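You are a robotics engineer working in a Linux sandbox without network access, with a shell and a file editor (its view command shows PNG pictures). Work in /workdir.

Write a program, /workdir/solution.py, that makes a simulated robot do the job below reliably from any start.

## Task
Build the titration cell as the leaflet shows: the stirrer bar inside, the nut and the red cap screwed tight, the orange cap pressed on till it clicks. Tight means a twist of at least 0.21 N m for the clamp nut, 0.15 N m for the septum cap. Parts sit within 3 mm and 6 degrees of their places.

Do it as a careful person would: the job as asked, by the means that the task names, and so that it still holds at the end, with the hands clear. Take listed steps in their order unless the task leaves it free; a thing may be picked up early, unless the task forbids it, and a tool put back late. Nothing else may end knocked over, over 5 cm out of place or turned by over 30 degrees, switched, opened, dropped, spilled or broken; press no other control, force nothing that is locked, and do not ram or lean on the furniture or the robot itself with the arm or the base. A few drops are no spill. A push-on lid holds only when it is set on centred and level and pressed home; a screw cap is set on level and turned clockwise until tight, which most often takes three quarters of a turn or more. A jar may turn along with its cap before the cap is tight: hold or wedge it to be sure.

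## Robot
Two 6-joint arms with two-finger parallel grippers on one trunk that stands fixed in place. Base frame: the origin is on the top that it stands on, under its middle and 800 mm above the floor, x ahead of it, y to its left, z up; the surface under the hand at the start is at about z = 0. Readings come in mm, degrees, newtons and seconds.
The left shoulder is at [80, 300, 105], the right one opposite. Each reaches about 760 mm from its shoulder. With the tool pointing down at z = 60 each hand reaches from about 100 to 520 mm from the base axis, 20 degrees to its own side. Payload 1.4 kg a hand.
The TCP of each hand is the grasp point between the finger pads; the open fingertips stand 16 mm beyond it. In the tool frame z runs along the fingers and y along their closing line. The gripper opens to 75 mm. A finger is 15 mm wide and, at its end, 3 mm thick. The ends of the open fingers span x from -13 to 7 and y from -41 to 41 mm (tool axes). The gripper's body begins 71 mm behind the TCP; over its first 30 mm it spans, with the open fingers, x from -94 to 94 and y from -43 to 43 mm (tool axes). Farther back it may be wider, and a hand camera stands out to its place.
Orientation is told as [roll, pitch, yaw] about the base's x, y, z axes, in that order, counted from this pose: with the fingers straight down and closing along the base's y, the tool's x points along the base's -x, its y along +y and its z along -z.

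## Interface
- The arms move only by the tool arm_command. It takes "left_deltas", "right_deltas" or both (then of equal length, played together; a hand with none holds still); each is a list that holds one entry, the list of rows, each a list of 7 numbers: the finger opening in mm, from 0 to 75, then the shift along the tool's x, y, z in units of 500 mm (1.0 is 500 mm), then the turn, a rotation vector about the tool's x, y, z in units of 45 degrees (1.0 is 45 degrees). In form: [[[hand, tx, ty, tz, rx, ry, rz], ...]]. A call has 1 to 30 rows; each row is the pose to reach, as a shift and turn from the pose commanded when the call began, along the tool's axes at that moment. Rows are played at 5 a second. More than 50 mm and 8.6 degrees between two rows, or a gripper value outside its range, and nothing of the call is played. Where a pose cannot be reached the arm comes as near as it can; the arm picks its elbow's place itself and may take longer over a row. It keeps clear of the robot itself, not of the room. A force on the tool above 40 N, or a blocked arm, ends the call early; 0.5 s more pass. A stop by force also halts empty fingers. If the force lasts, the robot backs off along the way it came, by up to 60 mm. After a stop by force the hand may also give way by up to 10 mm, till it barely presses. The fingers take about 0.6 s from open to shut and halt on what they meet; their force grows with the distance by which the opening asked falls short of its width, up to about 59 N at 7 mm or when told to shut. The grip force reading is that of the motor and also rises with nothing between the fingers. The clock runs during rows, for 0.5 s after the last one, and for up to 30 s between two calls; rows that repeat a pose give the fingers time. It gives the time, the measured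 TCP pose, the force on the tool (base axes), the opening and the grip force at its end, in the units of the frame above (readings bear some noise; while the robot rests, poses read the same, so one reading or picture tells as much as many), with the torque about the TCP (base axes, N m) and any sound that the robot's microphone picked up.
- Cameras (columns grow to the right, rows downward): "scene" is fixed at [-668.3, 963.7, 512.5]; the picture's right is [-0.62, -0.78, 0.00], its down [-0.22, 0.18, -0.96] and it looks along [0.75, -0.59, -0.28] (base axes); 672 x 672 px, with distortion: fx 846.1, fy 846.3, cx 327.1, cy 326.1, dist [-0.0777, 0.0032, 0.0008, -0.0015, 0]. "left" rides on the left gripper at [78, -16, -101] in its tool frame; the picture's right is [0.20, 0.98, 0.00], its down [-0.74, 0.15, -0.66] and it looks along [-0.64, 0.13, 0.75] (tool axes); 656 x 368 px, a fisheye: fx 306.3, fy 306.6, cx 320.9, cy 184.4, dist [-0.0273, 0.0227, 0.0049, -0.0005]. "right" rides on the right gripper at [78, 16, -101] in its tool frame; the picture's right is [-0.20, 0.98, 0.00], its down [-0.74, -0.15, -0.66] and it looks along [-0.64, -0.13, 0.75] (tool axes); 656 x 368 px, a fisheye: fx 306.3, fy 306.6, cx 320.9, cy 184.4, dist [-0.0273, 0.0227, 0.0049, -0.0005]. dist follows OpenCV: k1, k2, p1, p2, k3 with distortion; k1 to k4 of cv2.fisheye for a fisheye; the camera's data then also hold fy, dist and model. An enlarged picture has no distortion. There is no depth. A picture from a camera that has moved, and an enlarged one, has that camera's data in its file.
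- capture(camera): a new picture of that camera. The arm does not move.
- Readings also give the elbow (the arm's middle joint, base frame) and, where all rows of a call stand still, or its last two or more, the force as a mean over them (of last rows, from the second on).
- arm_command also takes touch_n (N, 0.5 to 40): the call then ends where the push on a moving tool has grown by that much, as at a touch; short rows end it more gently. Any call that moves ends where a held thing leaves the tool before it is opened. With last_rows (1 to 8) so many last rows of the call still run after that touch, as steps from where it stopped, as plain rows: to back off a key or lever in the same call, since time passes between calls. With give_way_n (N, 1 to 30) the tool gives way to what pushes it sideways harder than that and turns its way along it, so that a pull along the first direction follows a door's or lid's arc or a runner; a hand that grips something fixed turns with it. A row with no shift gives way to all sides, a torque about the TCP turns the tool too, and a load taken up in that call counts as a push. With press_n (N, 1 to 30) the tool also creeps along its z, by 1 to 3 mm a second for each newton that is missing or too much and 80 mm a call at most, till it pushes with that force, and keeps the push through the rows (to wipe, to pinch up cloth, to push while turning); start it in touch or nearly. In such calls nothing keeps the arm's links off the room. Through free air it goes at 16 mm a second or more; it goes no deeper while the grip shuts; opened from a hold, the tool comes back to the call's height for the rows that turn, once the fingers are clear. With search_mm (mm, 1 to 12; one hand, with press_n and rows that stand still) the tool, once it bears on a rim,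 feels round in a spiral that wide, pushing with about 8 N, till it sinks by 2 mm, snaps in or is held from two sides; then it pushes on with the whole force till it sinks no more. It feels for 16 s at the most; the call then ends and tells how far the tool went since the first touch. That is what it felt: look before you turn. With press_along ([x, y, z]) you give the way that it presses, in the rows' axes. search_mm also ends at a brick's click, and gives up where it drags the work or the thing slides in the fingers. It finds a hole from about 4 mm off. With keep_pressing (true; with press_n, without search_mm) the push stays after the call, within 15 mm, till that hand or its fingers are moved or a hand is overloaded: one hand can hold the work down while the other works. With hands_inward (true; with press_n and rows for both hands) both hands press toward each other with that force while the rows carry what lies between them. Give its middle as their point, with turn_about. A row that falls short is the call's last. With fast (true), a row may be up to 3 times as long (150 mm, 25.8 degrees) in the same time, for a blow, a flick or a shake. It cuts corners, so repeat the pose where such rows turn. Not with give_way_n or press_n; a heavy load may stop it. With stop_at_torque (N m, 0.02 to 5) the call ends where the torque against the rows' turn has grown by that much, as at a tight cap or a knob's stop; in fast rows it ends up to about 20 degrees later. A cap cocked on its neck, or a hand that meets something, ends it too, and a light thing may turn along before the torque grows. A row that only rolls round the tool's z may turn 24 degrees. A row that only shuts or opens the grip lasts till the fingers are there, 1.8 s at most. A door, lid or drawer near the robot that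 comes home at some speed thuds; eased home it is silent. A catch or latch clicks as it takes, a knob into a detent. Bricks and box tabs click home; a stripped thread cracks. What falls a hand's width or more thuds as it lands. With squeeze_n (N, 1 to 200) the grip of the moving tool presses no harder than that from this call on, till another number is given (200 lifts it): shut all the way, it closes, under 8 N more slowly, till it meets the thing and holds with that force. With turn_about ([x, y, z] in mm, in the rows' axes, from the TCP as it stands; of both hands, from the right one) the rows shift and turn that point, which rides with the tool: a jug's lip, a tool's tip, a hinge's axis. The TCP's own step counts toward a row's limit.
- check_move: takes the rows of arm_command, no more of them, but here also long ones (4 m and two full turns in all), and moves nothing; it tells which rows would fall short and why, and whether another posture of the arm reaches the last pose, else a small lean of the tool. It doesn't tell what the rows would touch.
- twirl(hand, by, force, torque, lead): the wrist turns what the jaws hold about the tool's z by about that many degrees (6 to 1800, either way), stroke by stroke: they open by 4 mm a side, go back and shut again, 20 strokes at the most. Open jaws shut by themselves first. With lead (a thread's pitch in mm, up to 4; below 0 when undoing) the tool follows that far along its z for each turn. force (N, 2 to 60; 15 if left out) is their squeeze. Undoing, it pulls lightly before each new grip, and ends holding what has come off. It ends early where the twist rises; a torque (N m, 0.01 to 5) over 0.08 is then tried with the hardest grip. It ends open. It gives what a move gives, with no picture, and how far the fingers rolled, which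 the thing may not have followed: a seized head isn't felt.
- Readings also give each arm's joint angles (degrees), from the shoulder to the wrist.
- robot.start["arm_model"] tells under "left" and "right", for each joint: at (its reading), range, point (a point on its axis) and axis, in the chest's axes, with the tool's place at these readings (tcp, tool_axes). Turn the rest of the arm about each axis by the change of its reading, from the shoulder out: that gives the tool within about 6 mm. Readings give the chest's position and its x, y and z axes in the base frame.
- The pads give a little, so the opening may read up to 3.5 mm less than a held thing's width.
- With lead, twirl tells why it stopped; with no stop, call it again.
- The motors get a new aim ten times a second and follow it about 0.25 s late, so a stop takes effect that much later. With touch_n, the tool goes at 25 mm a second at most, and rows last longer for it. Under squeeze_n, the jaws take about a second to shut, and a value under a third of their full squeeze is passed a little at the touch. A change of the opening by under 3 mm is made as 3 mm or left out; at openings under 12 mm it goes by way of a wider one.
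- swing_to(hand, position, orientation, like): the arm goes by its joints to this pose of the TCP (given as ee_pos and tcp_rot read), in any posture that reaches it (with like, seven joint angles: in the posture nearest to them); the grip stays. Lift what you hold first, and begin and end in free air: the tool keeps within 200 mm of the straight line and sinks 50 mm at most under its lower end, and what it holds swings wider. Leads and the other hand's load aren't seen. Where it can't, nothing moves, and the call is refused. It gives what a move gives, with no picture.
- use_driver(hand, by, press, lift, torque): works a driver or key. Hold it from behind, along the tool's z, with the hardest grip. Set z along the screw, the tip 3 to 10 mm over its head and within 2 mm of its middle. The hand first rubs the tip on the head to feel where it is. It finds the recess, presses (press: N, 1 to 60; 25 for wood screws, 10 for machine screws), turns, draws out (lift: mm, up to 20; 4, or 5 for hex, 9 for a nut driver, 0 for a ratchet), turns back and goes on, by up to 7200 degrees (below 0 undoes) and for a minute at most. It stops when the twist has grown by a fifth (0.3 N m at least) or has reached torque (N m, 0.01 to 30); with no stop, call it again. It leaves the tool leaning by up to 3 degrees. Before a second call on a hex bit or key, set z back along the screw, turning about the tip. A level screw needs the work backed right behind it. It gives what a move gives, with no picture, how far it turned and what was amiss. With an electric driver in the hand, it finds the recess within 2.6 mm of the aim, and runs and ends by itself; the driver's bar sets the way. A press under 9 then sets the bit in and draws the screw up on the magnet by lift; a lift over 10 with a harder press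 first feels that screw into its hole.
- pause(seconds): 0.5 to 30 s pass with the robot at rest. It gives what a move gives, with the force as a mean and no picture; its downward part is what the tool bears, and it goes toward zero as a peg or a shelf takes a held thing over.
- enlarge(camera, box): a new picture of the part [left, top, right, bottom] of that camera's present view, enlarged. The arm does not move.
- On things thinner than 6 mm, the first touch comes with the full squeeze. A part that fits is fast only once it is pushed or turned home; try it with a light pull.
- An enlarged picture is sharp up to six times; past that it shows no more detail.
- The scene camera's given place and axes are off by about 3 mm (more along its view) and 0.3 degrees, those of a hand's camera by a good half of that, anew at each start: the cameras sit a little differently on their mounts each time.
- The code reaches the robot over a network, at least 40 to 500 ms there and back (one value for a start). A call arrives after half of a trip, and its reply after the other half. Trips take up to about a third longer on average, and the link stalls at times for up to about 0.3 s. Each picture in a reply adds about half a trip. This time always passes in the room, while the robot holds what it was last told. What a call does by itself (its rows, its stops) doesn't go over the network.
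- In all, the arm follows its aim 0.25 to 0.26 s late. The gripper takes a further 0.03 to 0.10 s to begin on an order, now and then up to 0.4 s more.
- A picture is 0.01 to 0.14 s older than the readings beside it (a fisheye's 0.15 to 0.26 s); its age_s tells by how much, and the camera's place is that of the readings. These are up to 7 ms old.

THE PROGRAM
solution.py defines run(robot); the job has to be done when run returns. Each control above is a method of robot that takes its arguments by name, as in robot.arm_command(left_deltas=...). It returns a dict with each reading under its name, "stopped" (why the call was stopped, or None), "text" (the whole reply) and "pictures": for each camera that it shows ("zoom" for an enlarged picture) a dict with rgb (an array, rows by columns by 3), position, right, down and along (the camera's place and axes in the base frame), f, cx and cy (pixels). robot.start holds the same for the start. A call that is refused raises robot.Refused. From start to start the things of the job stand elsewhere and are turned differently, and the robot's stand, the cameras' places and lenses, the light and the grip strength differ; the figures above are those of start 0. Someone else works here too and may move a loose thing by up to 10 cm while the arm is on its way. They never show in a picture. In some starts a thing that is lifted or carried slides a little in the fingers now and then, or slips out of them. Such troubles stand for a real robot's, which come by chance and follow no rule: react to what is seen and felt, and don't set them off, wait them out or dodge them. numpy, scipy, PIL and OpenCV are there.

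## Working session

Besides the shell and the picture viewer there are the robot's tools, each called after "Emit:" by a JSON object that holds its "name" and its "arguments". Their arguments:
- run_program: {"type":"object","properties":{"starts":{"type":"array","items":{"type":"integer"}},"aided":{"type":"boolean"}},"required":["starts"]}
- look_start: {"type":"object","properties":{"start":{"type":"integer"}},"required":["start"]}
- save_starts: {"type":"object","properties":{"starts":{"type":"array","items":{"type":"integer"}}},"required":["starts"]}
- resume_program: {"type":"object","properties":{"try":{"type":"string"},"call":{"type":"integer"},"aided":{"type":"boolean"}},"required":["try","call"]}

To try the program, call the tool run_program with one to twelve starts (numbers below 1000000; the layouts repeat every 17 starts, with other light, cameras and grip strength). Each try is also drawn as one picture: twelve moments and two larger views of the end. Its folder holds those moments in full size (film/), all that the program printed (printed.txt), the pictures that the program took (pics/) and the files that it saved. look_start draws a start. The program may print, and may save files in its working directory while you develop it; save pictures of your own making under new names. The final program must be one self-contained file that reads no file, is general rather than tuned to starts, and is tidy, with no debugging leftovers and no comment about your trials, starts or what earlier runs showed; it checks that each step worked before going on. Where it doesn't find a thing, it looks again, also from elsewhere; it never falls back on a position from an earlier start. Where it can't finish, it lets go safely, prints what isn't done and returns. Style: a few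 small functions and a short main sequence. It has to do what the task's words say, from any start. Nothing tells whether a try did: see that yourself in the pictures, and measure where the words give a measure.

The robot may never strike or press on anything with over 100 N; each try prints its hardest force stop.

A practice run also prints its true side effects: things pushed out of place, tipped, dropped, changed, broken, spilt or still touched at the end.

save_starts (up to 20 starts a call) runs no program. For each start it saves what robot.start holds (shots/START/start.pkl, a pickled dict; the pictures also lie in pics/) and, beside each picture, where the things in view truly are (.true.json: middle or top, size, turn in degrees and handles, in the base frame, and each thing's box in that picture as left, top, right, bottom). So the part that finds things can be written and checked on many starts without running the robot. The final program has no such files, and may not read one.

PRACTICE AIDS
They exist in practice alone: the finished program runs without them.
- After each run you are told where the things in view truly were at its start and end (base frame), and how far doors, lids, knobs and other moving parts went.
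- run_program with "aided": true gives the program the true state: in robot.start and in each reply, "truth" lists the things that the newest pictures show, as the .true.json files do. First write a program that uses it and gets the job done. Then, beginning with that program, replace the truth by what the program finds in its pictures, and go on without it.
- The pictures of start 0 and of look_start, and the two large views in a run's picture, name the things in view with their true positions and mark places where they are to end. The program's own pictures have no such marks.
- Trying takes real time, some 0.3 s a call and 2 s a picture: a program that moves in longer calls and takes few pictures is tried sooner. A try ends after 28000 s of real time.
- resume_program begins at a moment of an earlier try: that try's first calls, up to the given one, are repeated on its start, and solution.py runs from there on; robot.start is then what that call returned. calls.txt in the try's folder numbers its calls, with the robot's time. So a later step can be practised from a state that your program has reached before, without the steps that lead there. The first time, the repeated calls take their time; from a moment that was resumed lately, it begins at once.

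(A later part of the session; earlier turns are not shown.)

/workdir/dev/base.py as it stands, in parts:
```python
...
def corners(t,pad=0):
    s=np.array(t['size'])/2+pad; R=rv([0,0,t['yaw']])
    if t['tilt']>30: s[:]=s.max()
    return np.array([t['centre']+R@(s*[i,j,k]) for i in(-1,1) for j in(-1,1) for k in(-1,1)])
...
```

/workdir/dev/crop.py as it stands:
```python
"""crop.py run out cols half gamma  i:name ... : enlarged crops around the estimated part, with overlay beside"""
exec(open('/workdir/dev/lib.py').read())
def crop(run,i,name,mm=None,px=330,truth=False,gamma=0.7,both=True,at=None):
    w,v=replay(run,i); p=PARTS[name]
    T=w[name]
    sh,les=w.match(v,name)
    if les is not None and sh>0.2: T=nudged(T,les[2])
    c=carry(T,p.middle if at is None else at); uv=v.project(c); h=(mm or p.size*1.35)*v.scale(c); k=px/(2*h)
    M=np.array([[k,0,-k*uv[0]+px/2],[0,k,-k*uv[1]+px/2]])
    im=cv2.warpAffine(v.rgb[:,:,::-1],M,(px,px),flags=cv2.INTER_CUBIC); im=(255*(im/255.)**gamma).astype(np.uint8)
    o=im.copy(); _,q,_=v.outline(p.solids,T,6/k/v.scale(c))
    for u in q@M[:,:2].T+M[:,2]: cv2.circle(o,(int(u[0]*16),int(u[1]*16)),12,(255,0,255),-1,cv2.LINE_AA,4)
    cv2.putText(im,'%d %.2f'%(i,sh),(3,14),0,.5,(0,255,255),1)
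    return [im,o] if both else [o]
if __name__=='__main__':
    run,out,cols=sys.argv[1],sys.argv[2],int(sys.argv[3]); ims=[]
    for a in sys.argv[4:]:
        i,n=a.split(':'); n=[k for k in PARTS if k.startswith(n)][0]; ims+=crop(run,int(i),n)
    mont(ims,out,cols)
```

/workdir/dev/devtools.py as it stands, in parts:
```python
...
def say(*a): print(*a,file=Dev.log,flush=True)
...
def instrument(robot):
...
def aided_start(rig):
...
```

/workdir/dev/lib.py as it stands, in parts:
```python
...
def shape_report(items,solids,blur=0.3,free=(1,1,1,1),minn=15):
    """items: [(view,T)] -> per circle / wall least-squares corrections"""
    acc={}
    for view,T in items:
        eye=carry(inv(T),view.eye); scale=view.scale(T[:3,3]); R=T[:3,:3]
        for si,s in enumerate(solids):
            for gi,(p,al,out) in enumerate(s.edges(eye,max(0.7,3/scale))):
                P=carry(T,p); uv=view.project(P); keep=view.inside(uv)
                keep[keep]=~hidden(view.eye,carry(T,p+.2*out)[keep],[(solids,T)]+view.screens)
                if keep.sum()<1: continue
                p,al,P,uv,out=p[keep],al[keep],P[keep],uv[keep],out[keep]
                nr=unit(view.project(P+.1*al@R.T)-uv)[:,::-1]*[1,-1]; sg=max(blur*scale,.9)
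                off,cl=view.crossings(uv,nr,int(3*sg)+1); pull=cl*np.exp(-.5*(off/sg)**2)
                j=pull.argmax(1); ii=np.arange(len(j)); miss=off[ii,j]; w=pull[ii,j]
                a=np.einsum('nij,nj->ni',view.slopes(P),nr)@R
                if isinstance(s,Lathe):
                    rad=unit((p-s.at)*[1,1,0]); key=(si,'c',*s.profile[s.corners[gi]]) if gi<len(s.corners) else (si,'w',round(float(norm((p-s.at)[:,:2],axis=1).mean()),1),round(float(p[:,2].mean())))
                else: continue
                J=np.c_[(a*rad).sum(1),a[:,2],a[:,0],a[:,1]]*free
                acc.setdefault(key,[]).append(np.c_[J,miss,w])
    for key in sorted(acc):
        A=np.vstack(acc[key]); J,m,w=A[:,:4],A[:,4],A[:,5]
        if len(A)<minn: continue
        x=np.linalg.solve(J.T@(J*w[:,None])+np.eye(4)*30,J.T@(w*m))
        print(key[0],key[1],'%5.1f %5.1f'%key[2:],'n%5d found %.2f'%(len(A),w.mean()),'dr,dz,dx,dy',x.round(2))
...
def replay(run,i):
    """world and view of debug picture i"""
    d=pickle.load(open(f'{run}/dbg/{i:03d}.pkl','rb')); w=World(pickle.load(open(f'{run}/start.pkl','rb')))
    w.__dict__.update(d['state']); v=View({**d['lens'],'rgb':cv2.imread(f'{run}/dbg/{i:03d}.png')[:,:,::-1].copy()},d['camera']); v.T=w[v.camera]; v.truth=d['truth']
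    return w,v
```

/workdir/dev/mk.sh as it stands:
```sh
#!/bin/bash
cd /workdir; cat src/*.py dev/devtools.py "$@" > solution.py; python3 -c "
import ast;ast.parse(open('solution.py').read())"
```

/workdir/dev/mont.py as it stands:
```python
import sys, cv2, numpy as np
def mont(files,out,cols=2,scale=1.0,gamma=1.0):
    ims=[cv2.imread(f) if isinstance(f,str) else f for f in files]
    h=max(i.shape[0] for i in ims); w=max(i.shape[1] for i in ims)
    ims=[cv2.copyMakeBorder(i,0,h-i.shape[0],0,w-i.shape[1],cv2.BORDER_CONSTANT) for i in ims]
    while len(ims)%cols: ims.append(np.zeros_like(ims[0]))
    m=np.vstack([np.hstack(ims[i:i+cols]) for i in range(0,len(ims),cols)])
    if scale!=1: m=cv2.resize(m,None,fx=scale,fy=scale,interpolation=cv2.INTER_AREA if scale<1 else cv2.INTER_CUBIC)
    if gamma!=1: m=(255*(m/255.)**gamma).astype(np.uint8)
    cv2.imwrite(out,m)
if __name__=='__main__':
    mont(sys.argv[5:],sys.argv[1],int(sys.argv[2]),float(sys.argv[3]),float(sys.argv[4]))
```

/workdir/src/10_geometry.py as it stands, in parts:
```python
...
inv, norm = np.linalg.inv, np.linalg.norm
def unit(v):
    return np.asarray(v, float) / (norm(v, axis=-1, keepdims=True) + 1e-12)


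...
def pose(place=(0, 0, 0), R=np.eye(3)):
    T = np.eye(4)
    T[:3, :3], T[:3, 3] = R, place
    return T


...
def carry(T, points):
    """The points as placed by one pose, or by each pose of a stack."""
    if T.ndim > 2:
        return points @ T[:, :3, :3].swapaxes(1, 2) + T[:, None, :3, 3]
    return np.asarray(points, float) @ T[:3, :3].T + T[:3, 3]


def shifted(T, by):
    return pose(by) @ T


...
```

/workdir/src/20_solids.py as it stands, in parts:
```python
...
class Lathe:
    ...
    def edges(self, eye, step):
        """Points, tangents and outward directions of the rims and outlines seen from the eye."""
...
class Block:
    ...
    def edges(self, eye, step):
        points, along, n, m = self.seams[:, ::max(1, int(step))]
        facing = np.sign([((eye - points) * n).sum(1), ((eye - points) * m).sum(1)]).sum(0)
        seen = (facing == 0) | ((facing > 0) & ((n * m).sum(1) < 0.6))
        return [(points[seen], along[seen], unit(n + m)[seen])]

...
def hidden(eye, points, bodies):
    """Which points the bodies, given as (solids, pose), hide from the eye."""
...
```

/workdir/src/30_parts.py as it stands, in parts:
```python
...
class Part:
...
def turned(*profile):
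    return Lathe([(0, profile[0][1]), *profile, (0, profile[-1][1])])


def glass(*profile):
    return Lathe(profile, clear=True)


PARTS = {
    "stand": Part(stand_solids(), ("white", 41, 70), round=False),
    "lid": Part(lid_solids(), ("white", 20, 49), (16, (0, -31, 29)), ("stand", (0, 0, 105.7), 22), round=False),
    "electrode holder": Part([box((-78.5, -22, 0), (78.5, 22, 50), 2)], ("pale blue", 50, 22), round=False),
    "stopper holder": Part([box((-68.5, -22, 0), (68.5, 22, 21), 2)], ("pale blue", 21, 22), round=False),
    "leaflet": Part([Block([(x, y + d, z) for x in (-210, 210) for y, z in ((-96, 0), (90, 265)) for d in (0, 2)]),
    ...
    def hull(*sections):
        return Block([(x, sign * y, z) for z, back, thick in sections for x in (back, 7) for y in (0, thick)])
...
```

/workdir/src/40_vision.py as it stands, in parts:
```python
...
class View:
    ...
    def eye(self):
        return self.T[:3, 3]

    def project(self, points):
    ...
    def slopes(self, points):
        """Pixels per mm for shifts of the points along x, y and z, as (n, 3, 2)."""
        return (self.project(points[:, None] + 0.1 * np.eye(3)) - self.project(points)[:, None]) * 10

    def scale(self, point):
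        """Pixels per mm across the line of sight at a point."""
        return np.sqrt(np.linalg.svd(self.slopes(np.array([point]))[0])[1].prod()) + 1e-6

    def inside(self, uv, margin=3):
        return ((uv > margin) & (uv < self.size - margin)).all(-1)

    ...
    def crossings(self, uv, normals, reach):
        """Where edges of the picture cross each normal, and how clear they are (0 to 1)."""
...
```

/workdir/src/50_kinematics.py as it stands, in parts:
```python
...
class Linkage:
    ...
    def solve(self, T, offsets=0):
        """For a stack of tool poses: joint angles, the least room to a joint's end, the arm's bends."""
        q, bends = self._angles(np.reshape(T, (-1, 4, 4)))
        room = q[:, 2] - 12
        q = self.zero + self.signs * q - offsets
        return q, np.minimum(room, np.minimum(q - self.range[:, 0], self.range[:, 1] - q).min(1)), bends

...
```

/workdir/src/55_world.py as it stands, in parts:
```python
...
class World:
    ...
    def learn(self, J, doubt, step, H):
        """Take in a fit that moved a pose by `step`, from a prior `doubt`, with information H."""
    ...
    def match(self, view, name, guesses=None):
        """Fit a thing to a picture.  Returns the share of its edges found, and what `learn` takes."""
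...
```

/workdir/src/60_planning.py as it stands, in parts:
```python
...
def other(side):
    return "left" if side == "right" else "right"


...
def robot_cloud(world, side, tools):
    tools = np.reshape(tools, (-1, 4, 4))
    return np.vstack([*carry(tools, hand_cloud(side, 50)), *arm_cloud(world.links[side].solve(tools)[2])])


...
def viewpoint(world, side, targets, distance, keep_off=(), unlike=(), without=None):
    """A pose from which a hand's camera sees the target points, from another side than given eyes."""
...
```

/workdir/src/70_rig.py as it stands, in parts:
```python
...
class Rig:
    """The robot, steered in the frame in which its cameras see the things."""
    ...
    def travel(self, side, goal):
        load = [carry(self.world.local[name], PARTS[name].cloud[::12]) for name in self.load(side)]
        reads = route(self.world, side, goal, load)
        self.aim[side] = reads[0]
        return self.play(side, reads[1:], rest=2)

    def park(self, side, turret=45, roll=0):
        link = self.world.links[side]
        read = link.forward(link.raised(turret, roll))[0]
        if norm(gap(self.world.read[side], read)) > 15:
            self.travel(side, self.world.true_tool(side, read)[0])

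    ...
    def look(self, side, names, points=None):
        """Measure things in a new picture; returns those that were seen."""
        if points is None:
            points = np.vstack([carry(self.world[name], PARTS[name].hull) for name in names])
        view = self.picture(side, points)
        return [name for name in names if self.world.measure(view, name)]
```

View /tmp/a.png

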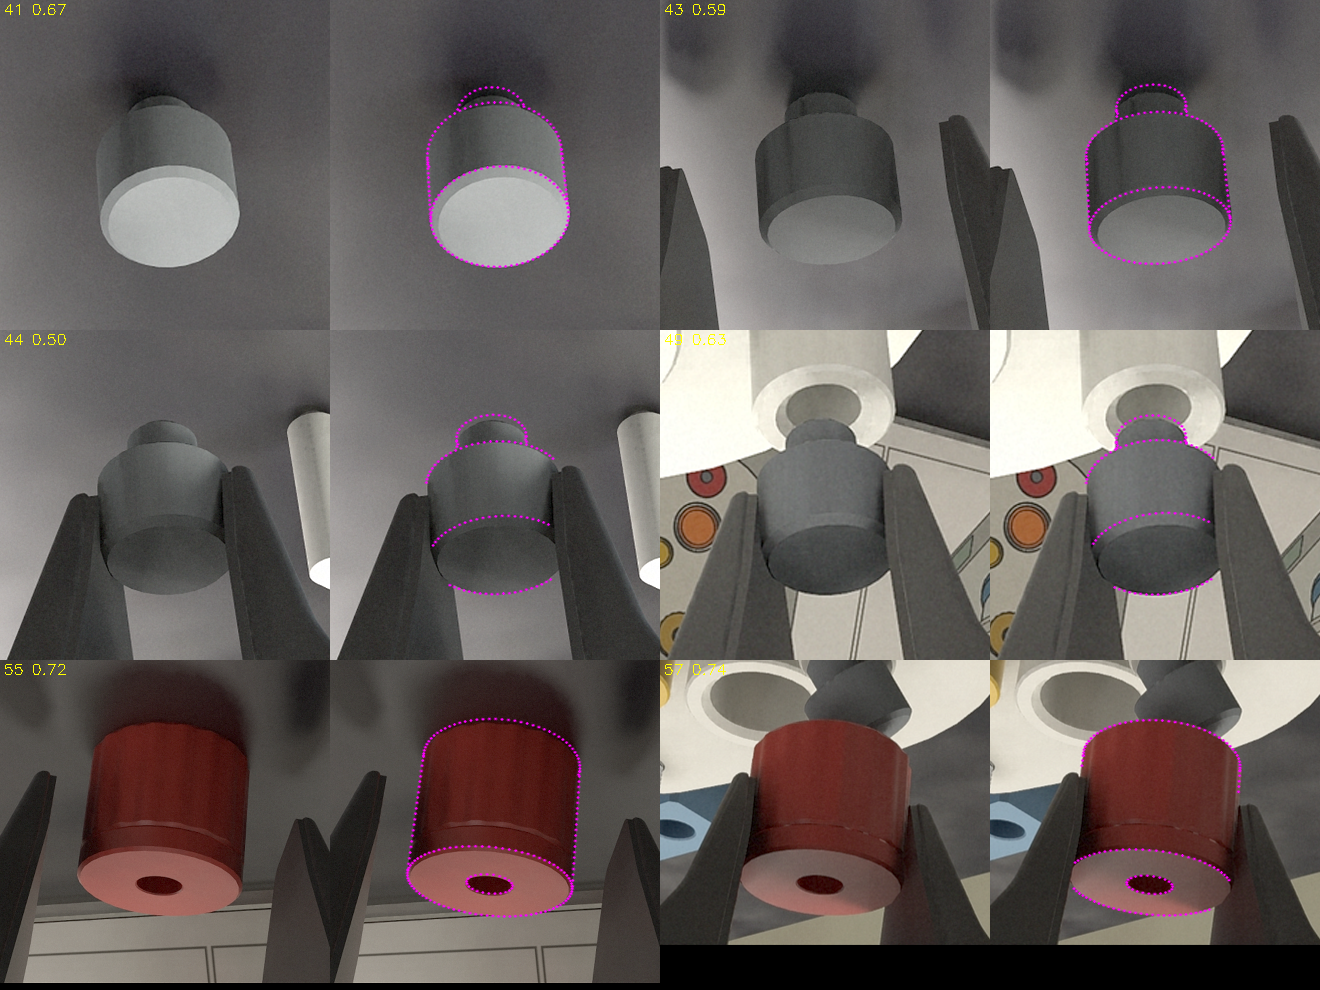

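```bash
cd /workdir; cat > dev/main9.py <<'EOF'
def run(robot):
    rig=Rig(instrument(robot)); w=rig.world
    aided_start(rig)
    for name in ['stirrer bar','septum','yellow stopper','blue electrode','drying tube','green electrode','clamp nut','red cap','orange cap']:
        if name not in w.things: continue
        p=PARTS[name]; T=w[name]; side='left' if T[1,3]>0 else 'right'; rig.park(other(side)); eyes=[]; say('==',name)
        for k in range(4):
            g=viewpoint(w,side,carry(T,p.hull[::4]),175,[robot_cloud(w,other(side),w[other(side)])],eyes[-2:],name)
            if g is None: break
            rig.travel(side,g); rig.look(side,[name]); eyes.append(w[side+' camera'][:3,3]); say('eye',eyes[-1]-T[:3,3])
EOF
dev/mk.sh dev/main9.py
```

```text
(no output)
```

Emit:
{"name": "run_program", "arguments": {"starts": [6,12], "aided": true}}

```text
start 6: the program ran to its end; ended at 327 s after 100 calls; force stops 0; side effects: none; picture: runs/014_start6/film.png
truly, at the start (base frame, mm): titration stand middle [353.0, -87.0, 67.0], turned -166.0 degrees; cell lid middle [339.0, 112.0, 24.0], turned -162.0 degrees; stirrer bar middle [187.0, -424.0, 15.0], turned -121.0 degrees; septum middle [170.0, -372.0, 8.0], turned 27.0 degrees; yellow stopper middle [290.0, -260.0, 16.0], turned 104.0 degrees; blue indicator electrode middle [478.0, -353.0, 65.0], turned -96.0 degrees; green generator electrode middle [311.0, -493.0, 49.0], turned 23.0 degrees; drying tube middle [472.0, -409.0, 69.0], turned -96.0 degrees; clamp nut middle [192.0, -93.0, 9.0], turned -179.0 degrees; septum cap middle [437.0, 162.0, 11.0], turned -22.0 degrees; drying tube cap middle [195.0, 69.0, 8.0], turned -97.0 degrees; leaflet middle [581.0, 155.0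, 133.0], turned -89.0 degrees; stopper holder middle [260.0, -390.0, 11.0], turned -90.0 degrees; electrode holder middle [478.0, -353.0, 25.0], turned -96.0 degrees
truly, at the end (base frame, mm): titration stand middle [353.0, -87.0, 67.0], turned -166.0 degrees; cell lid middle [339.0, 112.0, 24.0], turned -162.0 degrees; stirrer bar middle [187.0, -424.0, 15.0], turned -121.0 degrees; yellow stopper middle [290.0, -260.0, 16.0], turned 104.0 degrees; blue indicator electrode middle [478.0, -353.0, 65.0], turned -96.0 degrees; green generator electrode middle [311.0, -493.0, 49.0], turned 23.0 degrees; drying tube middle [472.0, -409.0, 69.0], turned -96.0 degrees; clamp nut middle [192.0, -93.0, 9.0], turned -179.0 degrees; septum cap middle [437.0, 162.0, 11.0], turned -22.0 degrees; drying tube cap middle [195.0, 69.0, 8.0], turned -97.0 degrees; stopper holder middle [260.0, -390.0, 11.0], turned -90.0 degrees; electrode holder middle [478.0, -353.0, 25.0], turned -96.0 degrees; leaflet middle [581.0, 155.0, 133.0], turned -89.0 degrees

start 12: the program ran to its end; ended at 384 s after 104 calls; force stops 0; side effects: none; picture: runs/014_start12/film.png
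truly, at the start (base frame, mm): titration stand middle [286.0, 29.0, 67.0], turned -44.0 degrees; cell lid middle [318.0, 304.0, 24.0], turned 124.0 degrees; stirrer bar middle [461.0, -25.0, 15.0], turned -77.0 degrees; septum middle [320.0, -211.0, 8.0], turned 17.0 degrees; yellow stopper middle [511.0, -164.0, 16.0], turned 140.0 degrees; blue indicator electrode middle [372.0, -182.0, 65.0], turned -87.0 degrees; green generator electrode middle [457.0, -276.0, 49.0], turned 105.0 degrees; drying tube middle [375.0, -238.0, 69.0], turned -87.0 degrees; clamp nut middle [435.0, 300.0, 9.0], turned 108.0 degrees; septum cap middle [131.0, 81.0, 11.0], turned 111.0 degrees; drying tube cap middle [448.0, -87.0, 8.0], turned 14.0 degrees; electrode holder middle [372.0, -182.0, 25.0], turned -87.0 degrees; leaflet middle [579.0, 350.0, 133.0], turned -90.0 degrees; stopper holder middle [260.0, -190.0, 11.0], turned -90.0 degrees
truly, at the end (base frame, mm): titration stand middle [286.0, 29.0, 67.0], turned -44.0 degrees; cell lid middle [318.0, 304.0, 24.0], turned 124.0 degrees; stirrer bar middle [461.0, -25.0, 15.0], turned -77.0 degrees; septum middle [320.0, -211.0, 8.0], turned 17.0 degrees; yellow stopper middle [511.0, -164.0, 16.0], turned 140.0 degrees; blue indicator electrode middle [372.0, -182.0, 65.0], turned -87.0 degrees; green generator electrode middle [457.0, -276.0, 49.0], turned 105.0 degrees; drying tube middle [375.0, -238.0, 69.0], turned -87.0 degrees; clamp nut middle [435.0, 300.0, 9.0], turned 108.0 degrees; septum cap middle [131.0, 81.0, 11.0], turned 111.0 degrees; drying tube cap middle [448.0, -87.0, 8.0], turned 14.0 degrees; electrode holder middle [372.0, -182.0, 25.0], turned -87.0 degrees; stopper holder middle [260.0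, -190.0, 11.0], turned -90.0 degrees; leaflet middle [579.0, 350.0, 133.0], turned -90.0 degrees
```

```bash
cd /workdir; for s in 6 12; do grep -E '==|  p' runs/014_start$s/log.txt | awk '/==/{printf "\n%s: ",$2; next}{for(i=4;i<=NF;i++) if($i ~ /^0\.[0-9][0-9]$/){printf "%s(%s) ",$1,$i; break}}'; done; python3 dev/crop.py runs/014_start6 /tmp/a.png 4 5:stir 13:yel 17:blue 21:dry 25:green 29:clamp 37:ora 34:red
```

```text
p1(0.43) p2(0.50) p3(0.44) p4(0.65) 
stirrer: p5(0.85) p6(0.59) p7(0.76) p8(0.86) 
septum: p9(0.85) p10(0.68) p11(0.77) p12(0.79) 
yellow: p13(0.82) p14(0.74) p15(0.73) p16(0.76) 
blue: p17(0.67) p18(0.72) p19(0.69) p20(0.65) 
drying: p21(0.47) p22(0.43) p23(0.54) p24(0.49) 
green: p25(0.62) p26(0.64) p27(0.66) p28(0.62) 
clamp: p29(0.51) p30(0.59) p31(0.63) p32(0.51) 
red: p33(0.60) p34(0.63) p35(0.67) p36(0.61) 
orange: p37(0.79) p38(0.79) p39(0.85) p40(0.81) p1(0.65) p2(0.50) p3(0.59) p4(0.66) 
stirrer: p5(0.83) p6(0.81) p7(0.78) p8(0.81) 
septum: p9(0.66) p10(0.62) p11(0.58) p12(0.67) 
yellow: p13(0.76) p14(0.78) p15(0.77) p16(0.77) 
blue: p17(0.66) p18(0.64) p19(0.74) p20(0.66) 
drying: p21(0.47) p22(0.53) p23(0.49) p24(0.42) 
green: p25(0.62) p26(0.59) p27(0.54) p28(0.64) 
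clamp: p29(0.67) p30(0.65) p31(0.66) p32(0.65) 
red: p33(0.63) p34(0.62) p35(0.73) p36(0.60) 
orange: p37(0.91) p38(0.82) p39(0.80) p40(0.86) 
```

View /tmp/a.png

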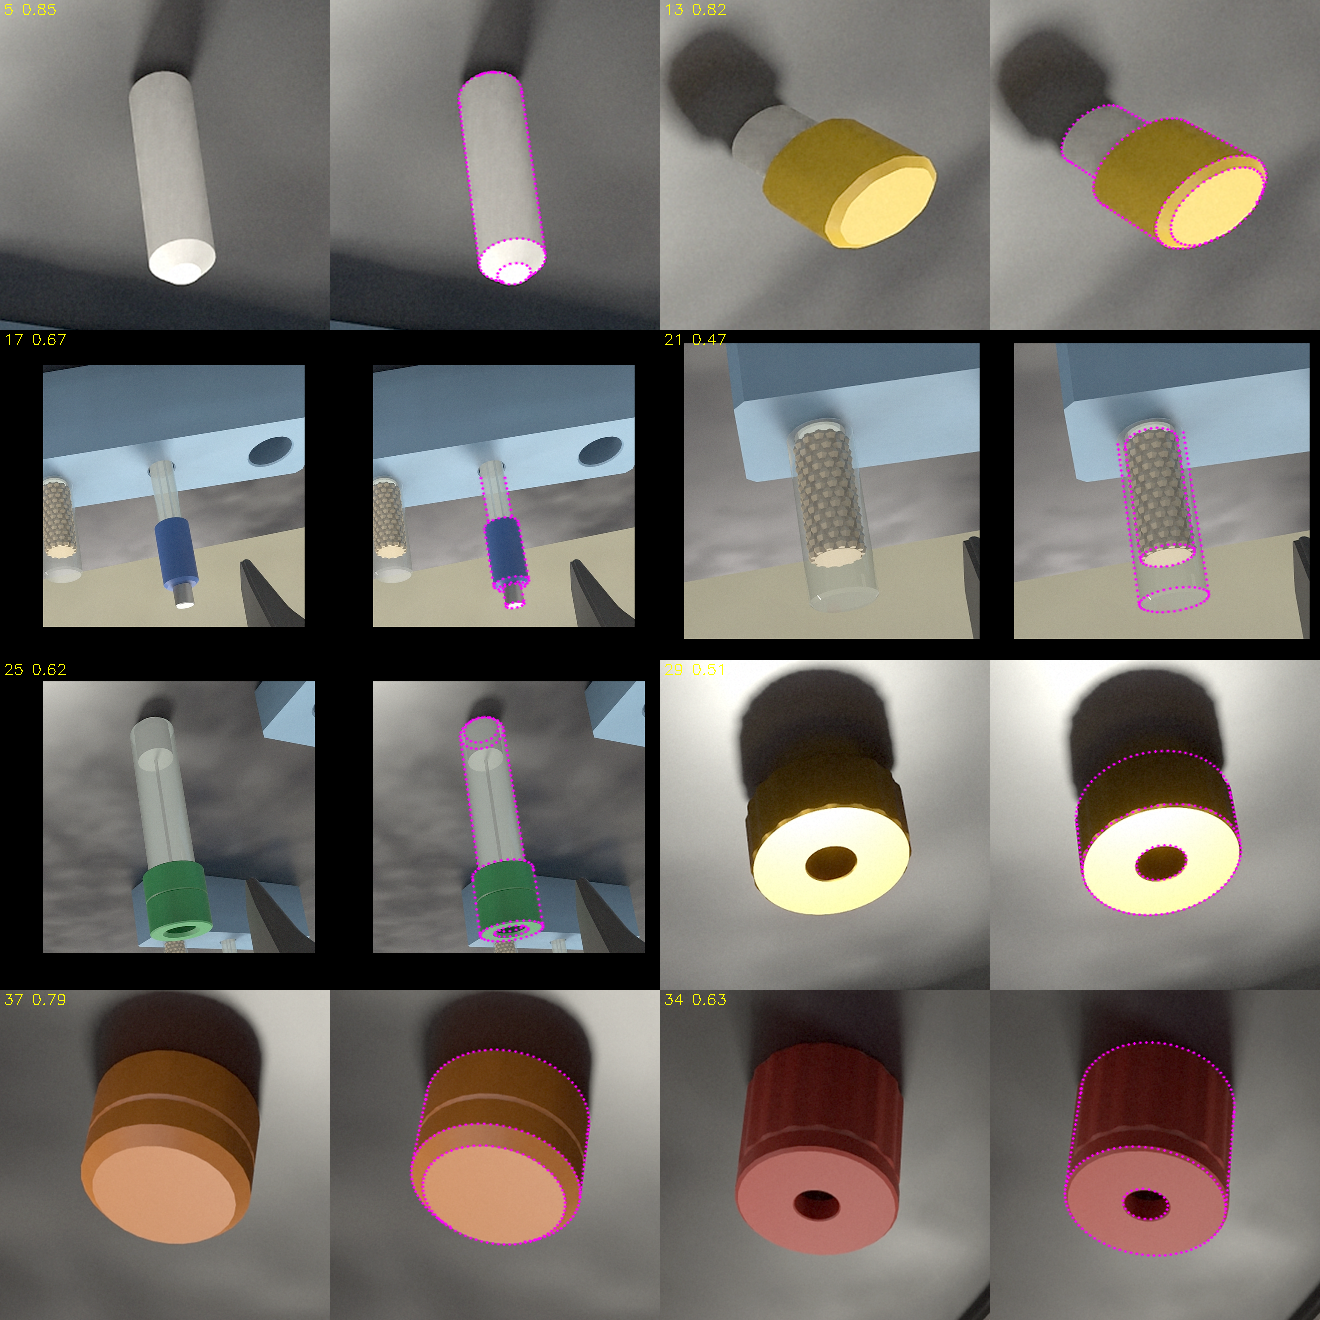

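```bash
cd /workdir; cat > dev/prof.py <<'EOF'
exec(open('/workdir/dev/lib.py').read())
def refine(name,solids,items,iters=(0.6,0.45,0.3,0.25,0.2,0.2)):
    idx={}; 
    for si,s in enumerate(solids):
        for i in range(len(s.profile)): idx[si,i]=len(idx)*2
    n=len(idx)*2; N=n+3*len(items); Ts=[T.copy() for _,T in items]; x=np.zeros(N); P0=[s.profile.copy() for s in solids]
    for blur in iters:
        H=np.zeros((N,N)); b=np.zeros(N); stat={}
        for vi,(view,T0) in enumerate(items):
            T=shifted(T0,x[n+3*vi:n+3*vi+3]); eye=carry(inv(T),view.eye); scale=view.scale(T[:3,3]); R=T[:3,:3]
            for si,s in enumerate(solids):
                for gi,(p,al,out) in enumerate(s.edges(eye,max(0.5,4/scale))):
                    P=carry(T,p); uv=view.project(P); keep=view.inside(uv)
                    keep[keep]=~hidden(view.eye,carry(T,p+.2*out)[keep],[(solids,T)]+view.screens)
                    if keep.sum()<1: continue
                    p,al,P,uv=p[keep],al[keep],P[keep],uv[keep]
                    nr=unit(view.project(P+.1*al@R.T)-uv)[:,::-1]*[1,-1]; sg=max(blur*scale,.9)
                    off,cl=view.crossings(uv,nr,int(3*sg)+1); pull=cl*np.exp(-.5*(off/sg)**2)
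                    j=pull.argmax(1); ii=np.arange(len(j)); miss=off[ii,j]; w=pull[ii,j]
                    A=np.einsum('nij,nj->ni',view.slopes(P),nr); a=A@R; rad=unit((p-s.at)*[1,1,0]); ar=(a*rad).sum(1)
                    J=np.zeros((len(p),N)); J[:,n+3*vi:n+3*vi+3]=A
                    if gi<len(s.corners):
                        k=idx[si,s.corners[gi]]; J[:,k]=ar; J[:,k+1]=a[:,2]; stat.setdefault((si,s.corners[gi]),[]).append(w)
                    else:
                        z=s.profile[:,1]; i=[i for i in range(len(z)-1) if z[i]<p[:,2].mean()<z[i+1]][0]; sh=(p[:,2]-z[i])/(z[i+1]-z[i])
                        J[:,idx[si,i]]=ar*(1-sh); J[:,idx[si,i+1]]=ar*sh; stat.setdefault((si,i+.5),[]).append(w)
                    w=w/(0.15*scale)**2/4; H+=J.T@(J*w[:,None]); b+=J.T@(w*miss)
        Q=np.eye(N)/0.7**2
        for vi,(view,T0) in enumerate(items):
            r=unit(T0[:3,3]-view.eye); Q[n+3*vi:n+3*vi+3,n+3*vi:n+3*vi+3]=np.eye(3)/1.0
        for si,s in enumerate(solids):   # keep walls straight and faces flat
            for i in range(len(s.profile)-1):
                for c in (0,1):
                    if abs(P0[si][i,c]-P0[si][i+1,c])<1e-6:
                        e=np.zeros(N); e[idx[si,i]+c]=1; e[idx[si,i+1]+c]=-1; Q+=np.outer(e,e)*1e5
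        si=max(range(len(solids)),key=lambda k:P0[k][:,1].max()); k=idx[si,int(P0[si][:,1].argmax())]+1; Q[k,k]+=1e4
        x+=np.linalg.solve(H+Q,b-Q@x)
        for si,s in enumerate(solids): s.profile=P0[si]+np.array([x[idx[si,i]:idx[si,i]+2] for i in range(len(s.profile))])
    print(name,'view shifts rms',x[n:].reshape(-1,3).std(0),'mean',x[n:].reshape(-1,3).mean(0))
    for si,s in enumerate(solids):
        f=lambda k:'%.1f/%d'%(np.concatenate(stat[k]).mean(),len(np.concatenate(stat[k]))) if k in stat else '-'
        print('  ',' '.join('(%.2f,%.2f)%s'%(*s.profile[i],f((si,i)))+(' w'+f((si,i+.5)) if (si,i+.5) in stat else '') for i in range(len(s.profile)) if P0[si][i,0]>0))
    return [shifted(T,x[n+3*vi:n+3*vi+3]) for vi,(v,T) in enumerate(items)]
def portraits(name):
    k=['stirrer bar','septum','yellow stopper','blue electrode','drying tube','green electrode','clamp nut','red cap','orange cap'].index(name); items=[]
    for run in('runs/014_start6','runs/014_start12'):
        for i in range(5+4*k,9+4*k):
            w,v=replay(run,i); sh,les=w.match(v,name); w.learn(*les); v.T=w[v.camera]; T=w[name]; items.append((v,pose(T[:3,3])))
    return items
if __name__=='__main__':
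  for name,solids in {
    'stirrer bar':[turned((2, 0), (4, 2), (4, 28), (2, 30))],
    'septum':[turned((2.9,0),(3.9,1),(3.9,6.5),(7.5,6.5),(7.5,15),(6.5,16))],
    'yellow stopper':[turned((5,0),(6, 1), (6, 14), (9, 14), (9, 30.5), (7.5, 32))],
    'blue electrode':[glass((6, 0), (6, 76.5)),turned((8.5, 76.5), (8.5, 107), (6.5, 109), (4.35, 109), (4.35, 118))],
    'drying tube':[glass((5, 0), (5, 13), (9.5, 13), (9.5, 63)), turned((7.5, 15), (7.5, 50))],
    'green electrode':[glass((9, 0), (10, 1), (10, 72)),turned((13, 72), (13, 98), (7, 98), (5.2, 96.2))],
    'clamp nut':[turned((8.7, 0), (8.7, 5), (13.9, 5), (13.9, 16),(13.3,17), (4.4, 17))],
    'red cap':[turned((12.5, 0), (12.5,16),(12.1,16.5),(12.1, 20.5),(11.6,21), (3.5, 21))],
    'orange cap':[turned((12.5, 0), (12.5, 14), (10.5, 16))]}.items(): refine(name,solids,portraits(name))
EOF
python3 dev/prof.py
```

```text
stirrer bar view shifts rms [0.62 0.5  0.76] mean [-0.07  0.05  0.11]
   (2.36,-0.05)0.8/48 w0.9/34 (4.05,1.71)0.9/226 w0.9/796 (4.05,27.96)0.9/347 w1.0/40 (2.04,30.00)0.6/192
septum view shifts rms [0.3  0.34 0.4 ] mean [0.28 0.05 0.39]
   (4.01,0.63)1.0/108 (4.06,0.70)1.0/109 w1.0/6 (4.06,6.19)- (7.55,6.19)0.9/386 w0.9/264 (7.55,15.14)1.0/690 (6.72,16.00)0.9/634
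yellow stopper view shifts rms [0.26 0.2  0.28] mean [-0.04  0.09 -0.12]
   (6.05,0.83)0.9/286 (6.07,0.86)0.9/310 w0.8/206 (6.07,14.29)- (8.99,14.29)0.9/439 w0.9/460 (8.99,30.51)0.9/757 (7.42,32.00)0.8/672
blue electrode view shifts rms [0.26 0.22 0.21] mean [0.15 0.16 0.09]
   (5.85,0.00)- w0.6/576 (5.85,76.50)-
   (8.50,76.45)0.9/295 w0.9/612 (8.50,106.80)0.9/405 w1.0/32 (6.49,108.80)0.3/311 (4.51,108.80)0.7/163 w0.8/184 (4.51,118.00)0.7/287
drying tube view shifts rms [0.58 0.53 0.37] mean [-0.03  0.06 -0.39]
   (5.66,0.00)- (5.66,13.52)0.4/96 (9.53,13.52)0.6/313 w0.7/1482 (9.53,63.00)0.7/898
   (7.67,15.76)0.6/395 w0.6/1038 (7.66,50.39)0.5/718
green electrode view shifts rms [0.17 0.18 0.15] mean [0.32 0.26 0.11]
   (9.16,0.20)0.3/629 (10.06,1.50)0.5/691 w0.8/1460 (10.06,72.00)-
   (12.92,72.36)0.8/469 w0.7/560 (12.92,98.00)0.7/892 (7.59,98.00)0.6/521 (5.50,96.94)0.6/307
clamp nut view shifts rms [0.46 0.41 0.54] mean [ 0.29 -0.07  0.06]
   (8.97,0.06)0.7/117 (8.97,5.46)- (14.10,5.46)0.8/704 w0.9/336 (14.10,16.57)0.7/1367 (13.70,17.00)0.9/1328 (4.46,17.00)0.9/429
red cap view shifts rms [0.46 0.32 0.63] mean [ 0.19 -0.16  0.23]
   (12.59,0.15)0.8/646 w0.9/518 (12.59,16.78)0.8/681 (12.46,16.67)0.7/648 w0.8/112 (12.45,20.54)0.8/1198 (11.98,21.00)0.7/1181 (3.45,21.00)0.8/338
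orange cap view shifts rms [0.34 0.29 0.43] mean [ 0.15 -0.06  0.07]
   (12.56,0.16)0.9/636 w0.9/424 (12.56,13.97)0.9/1143 w0.9/38 (10.50,16.00)0.8/1029
```

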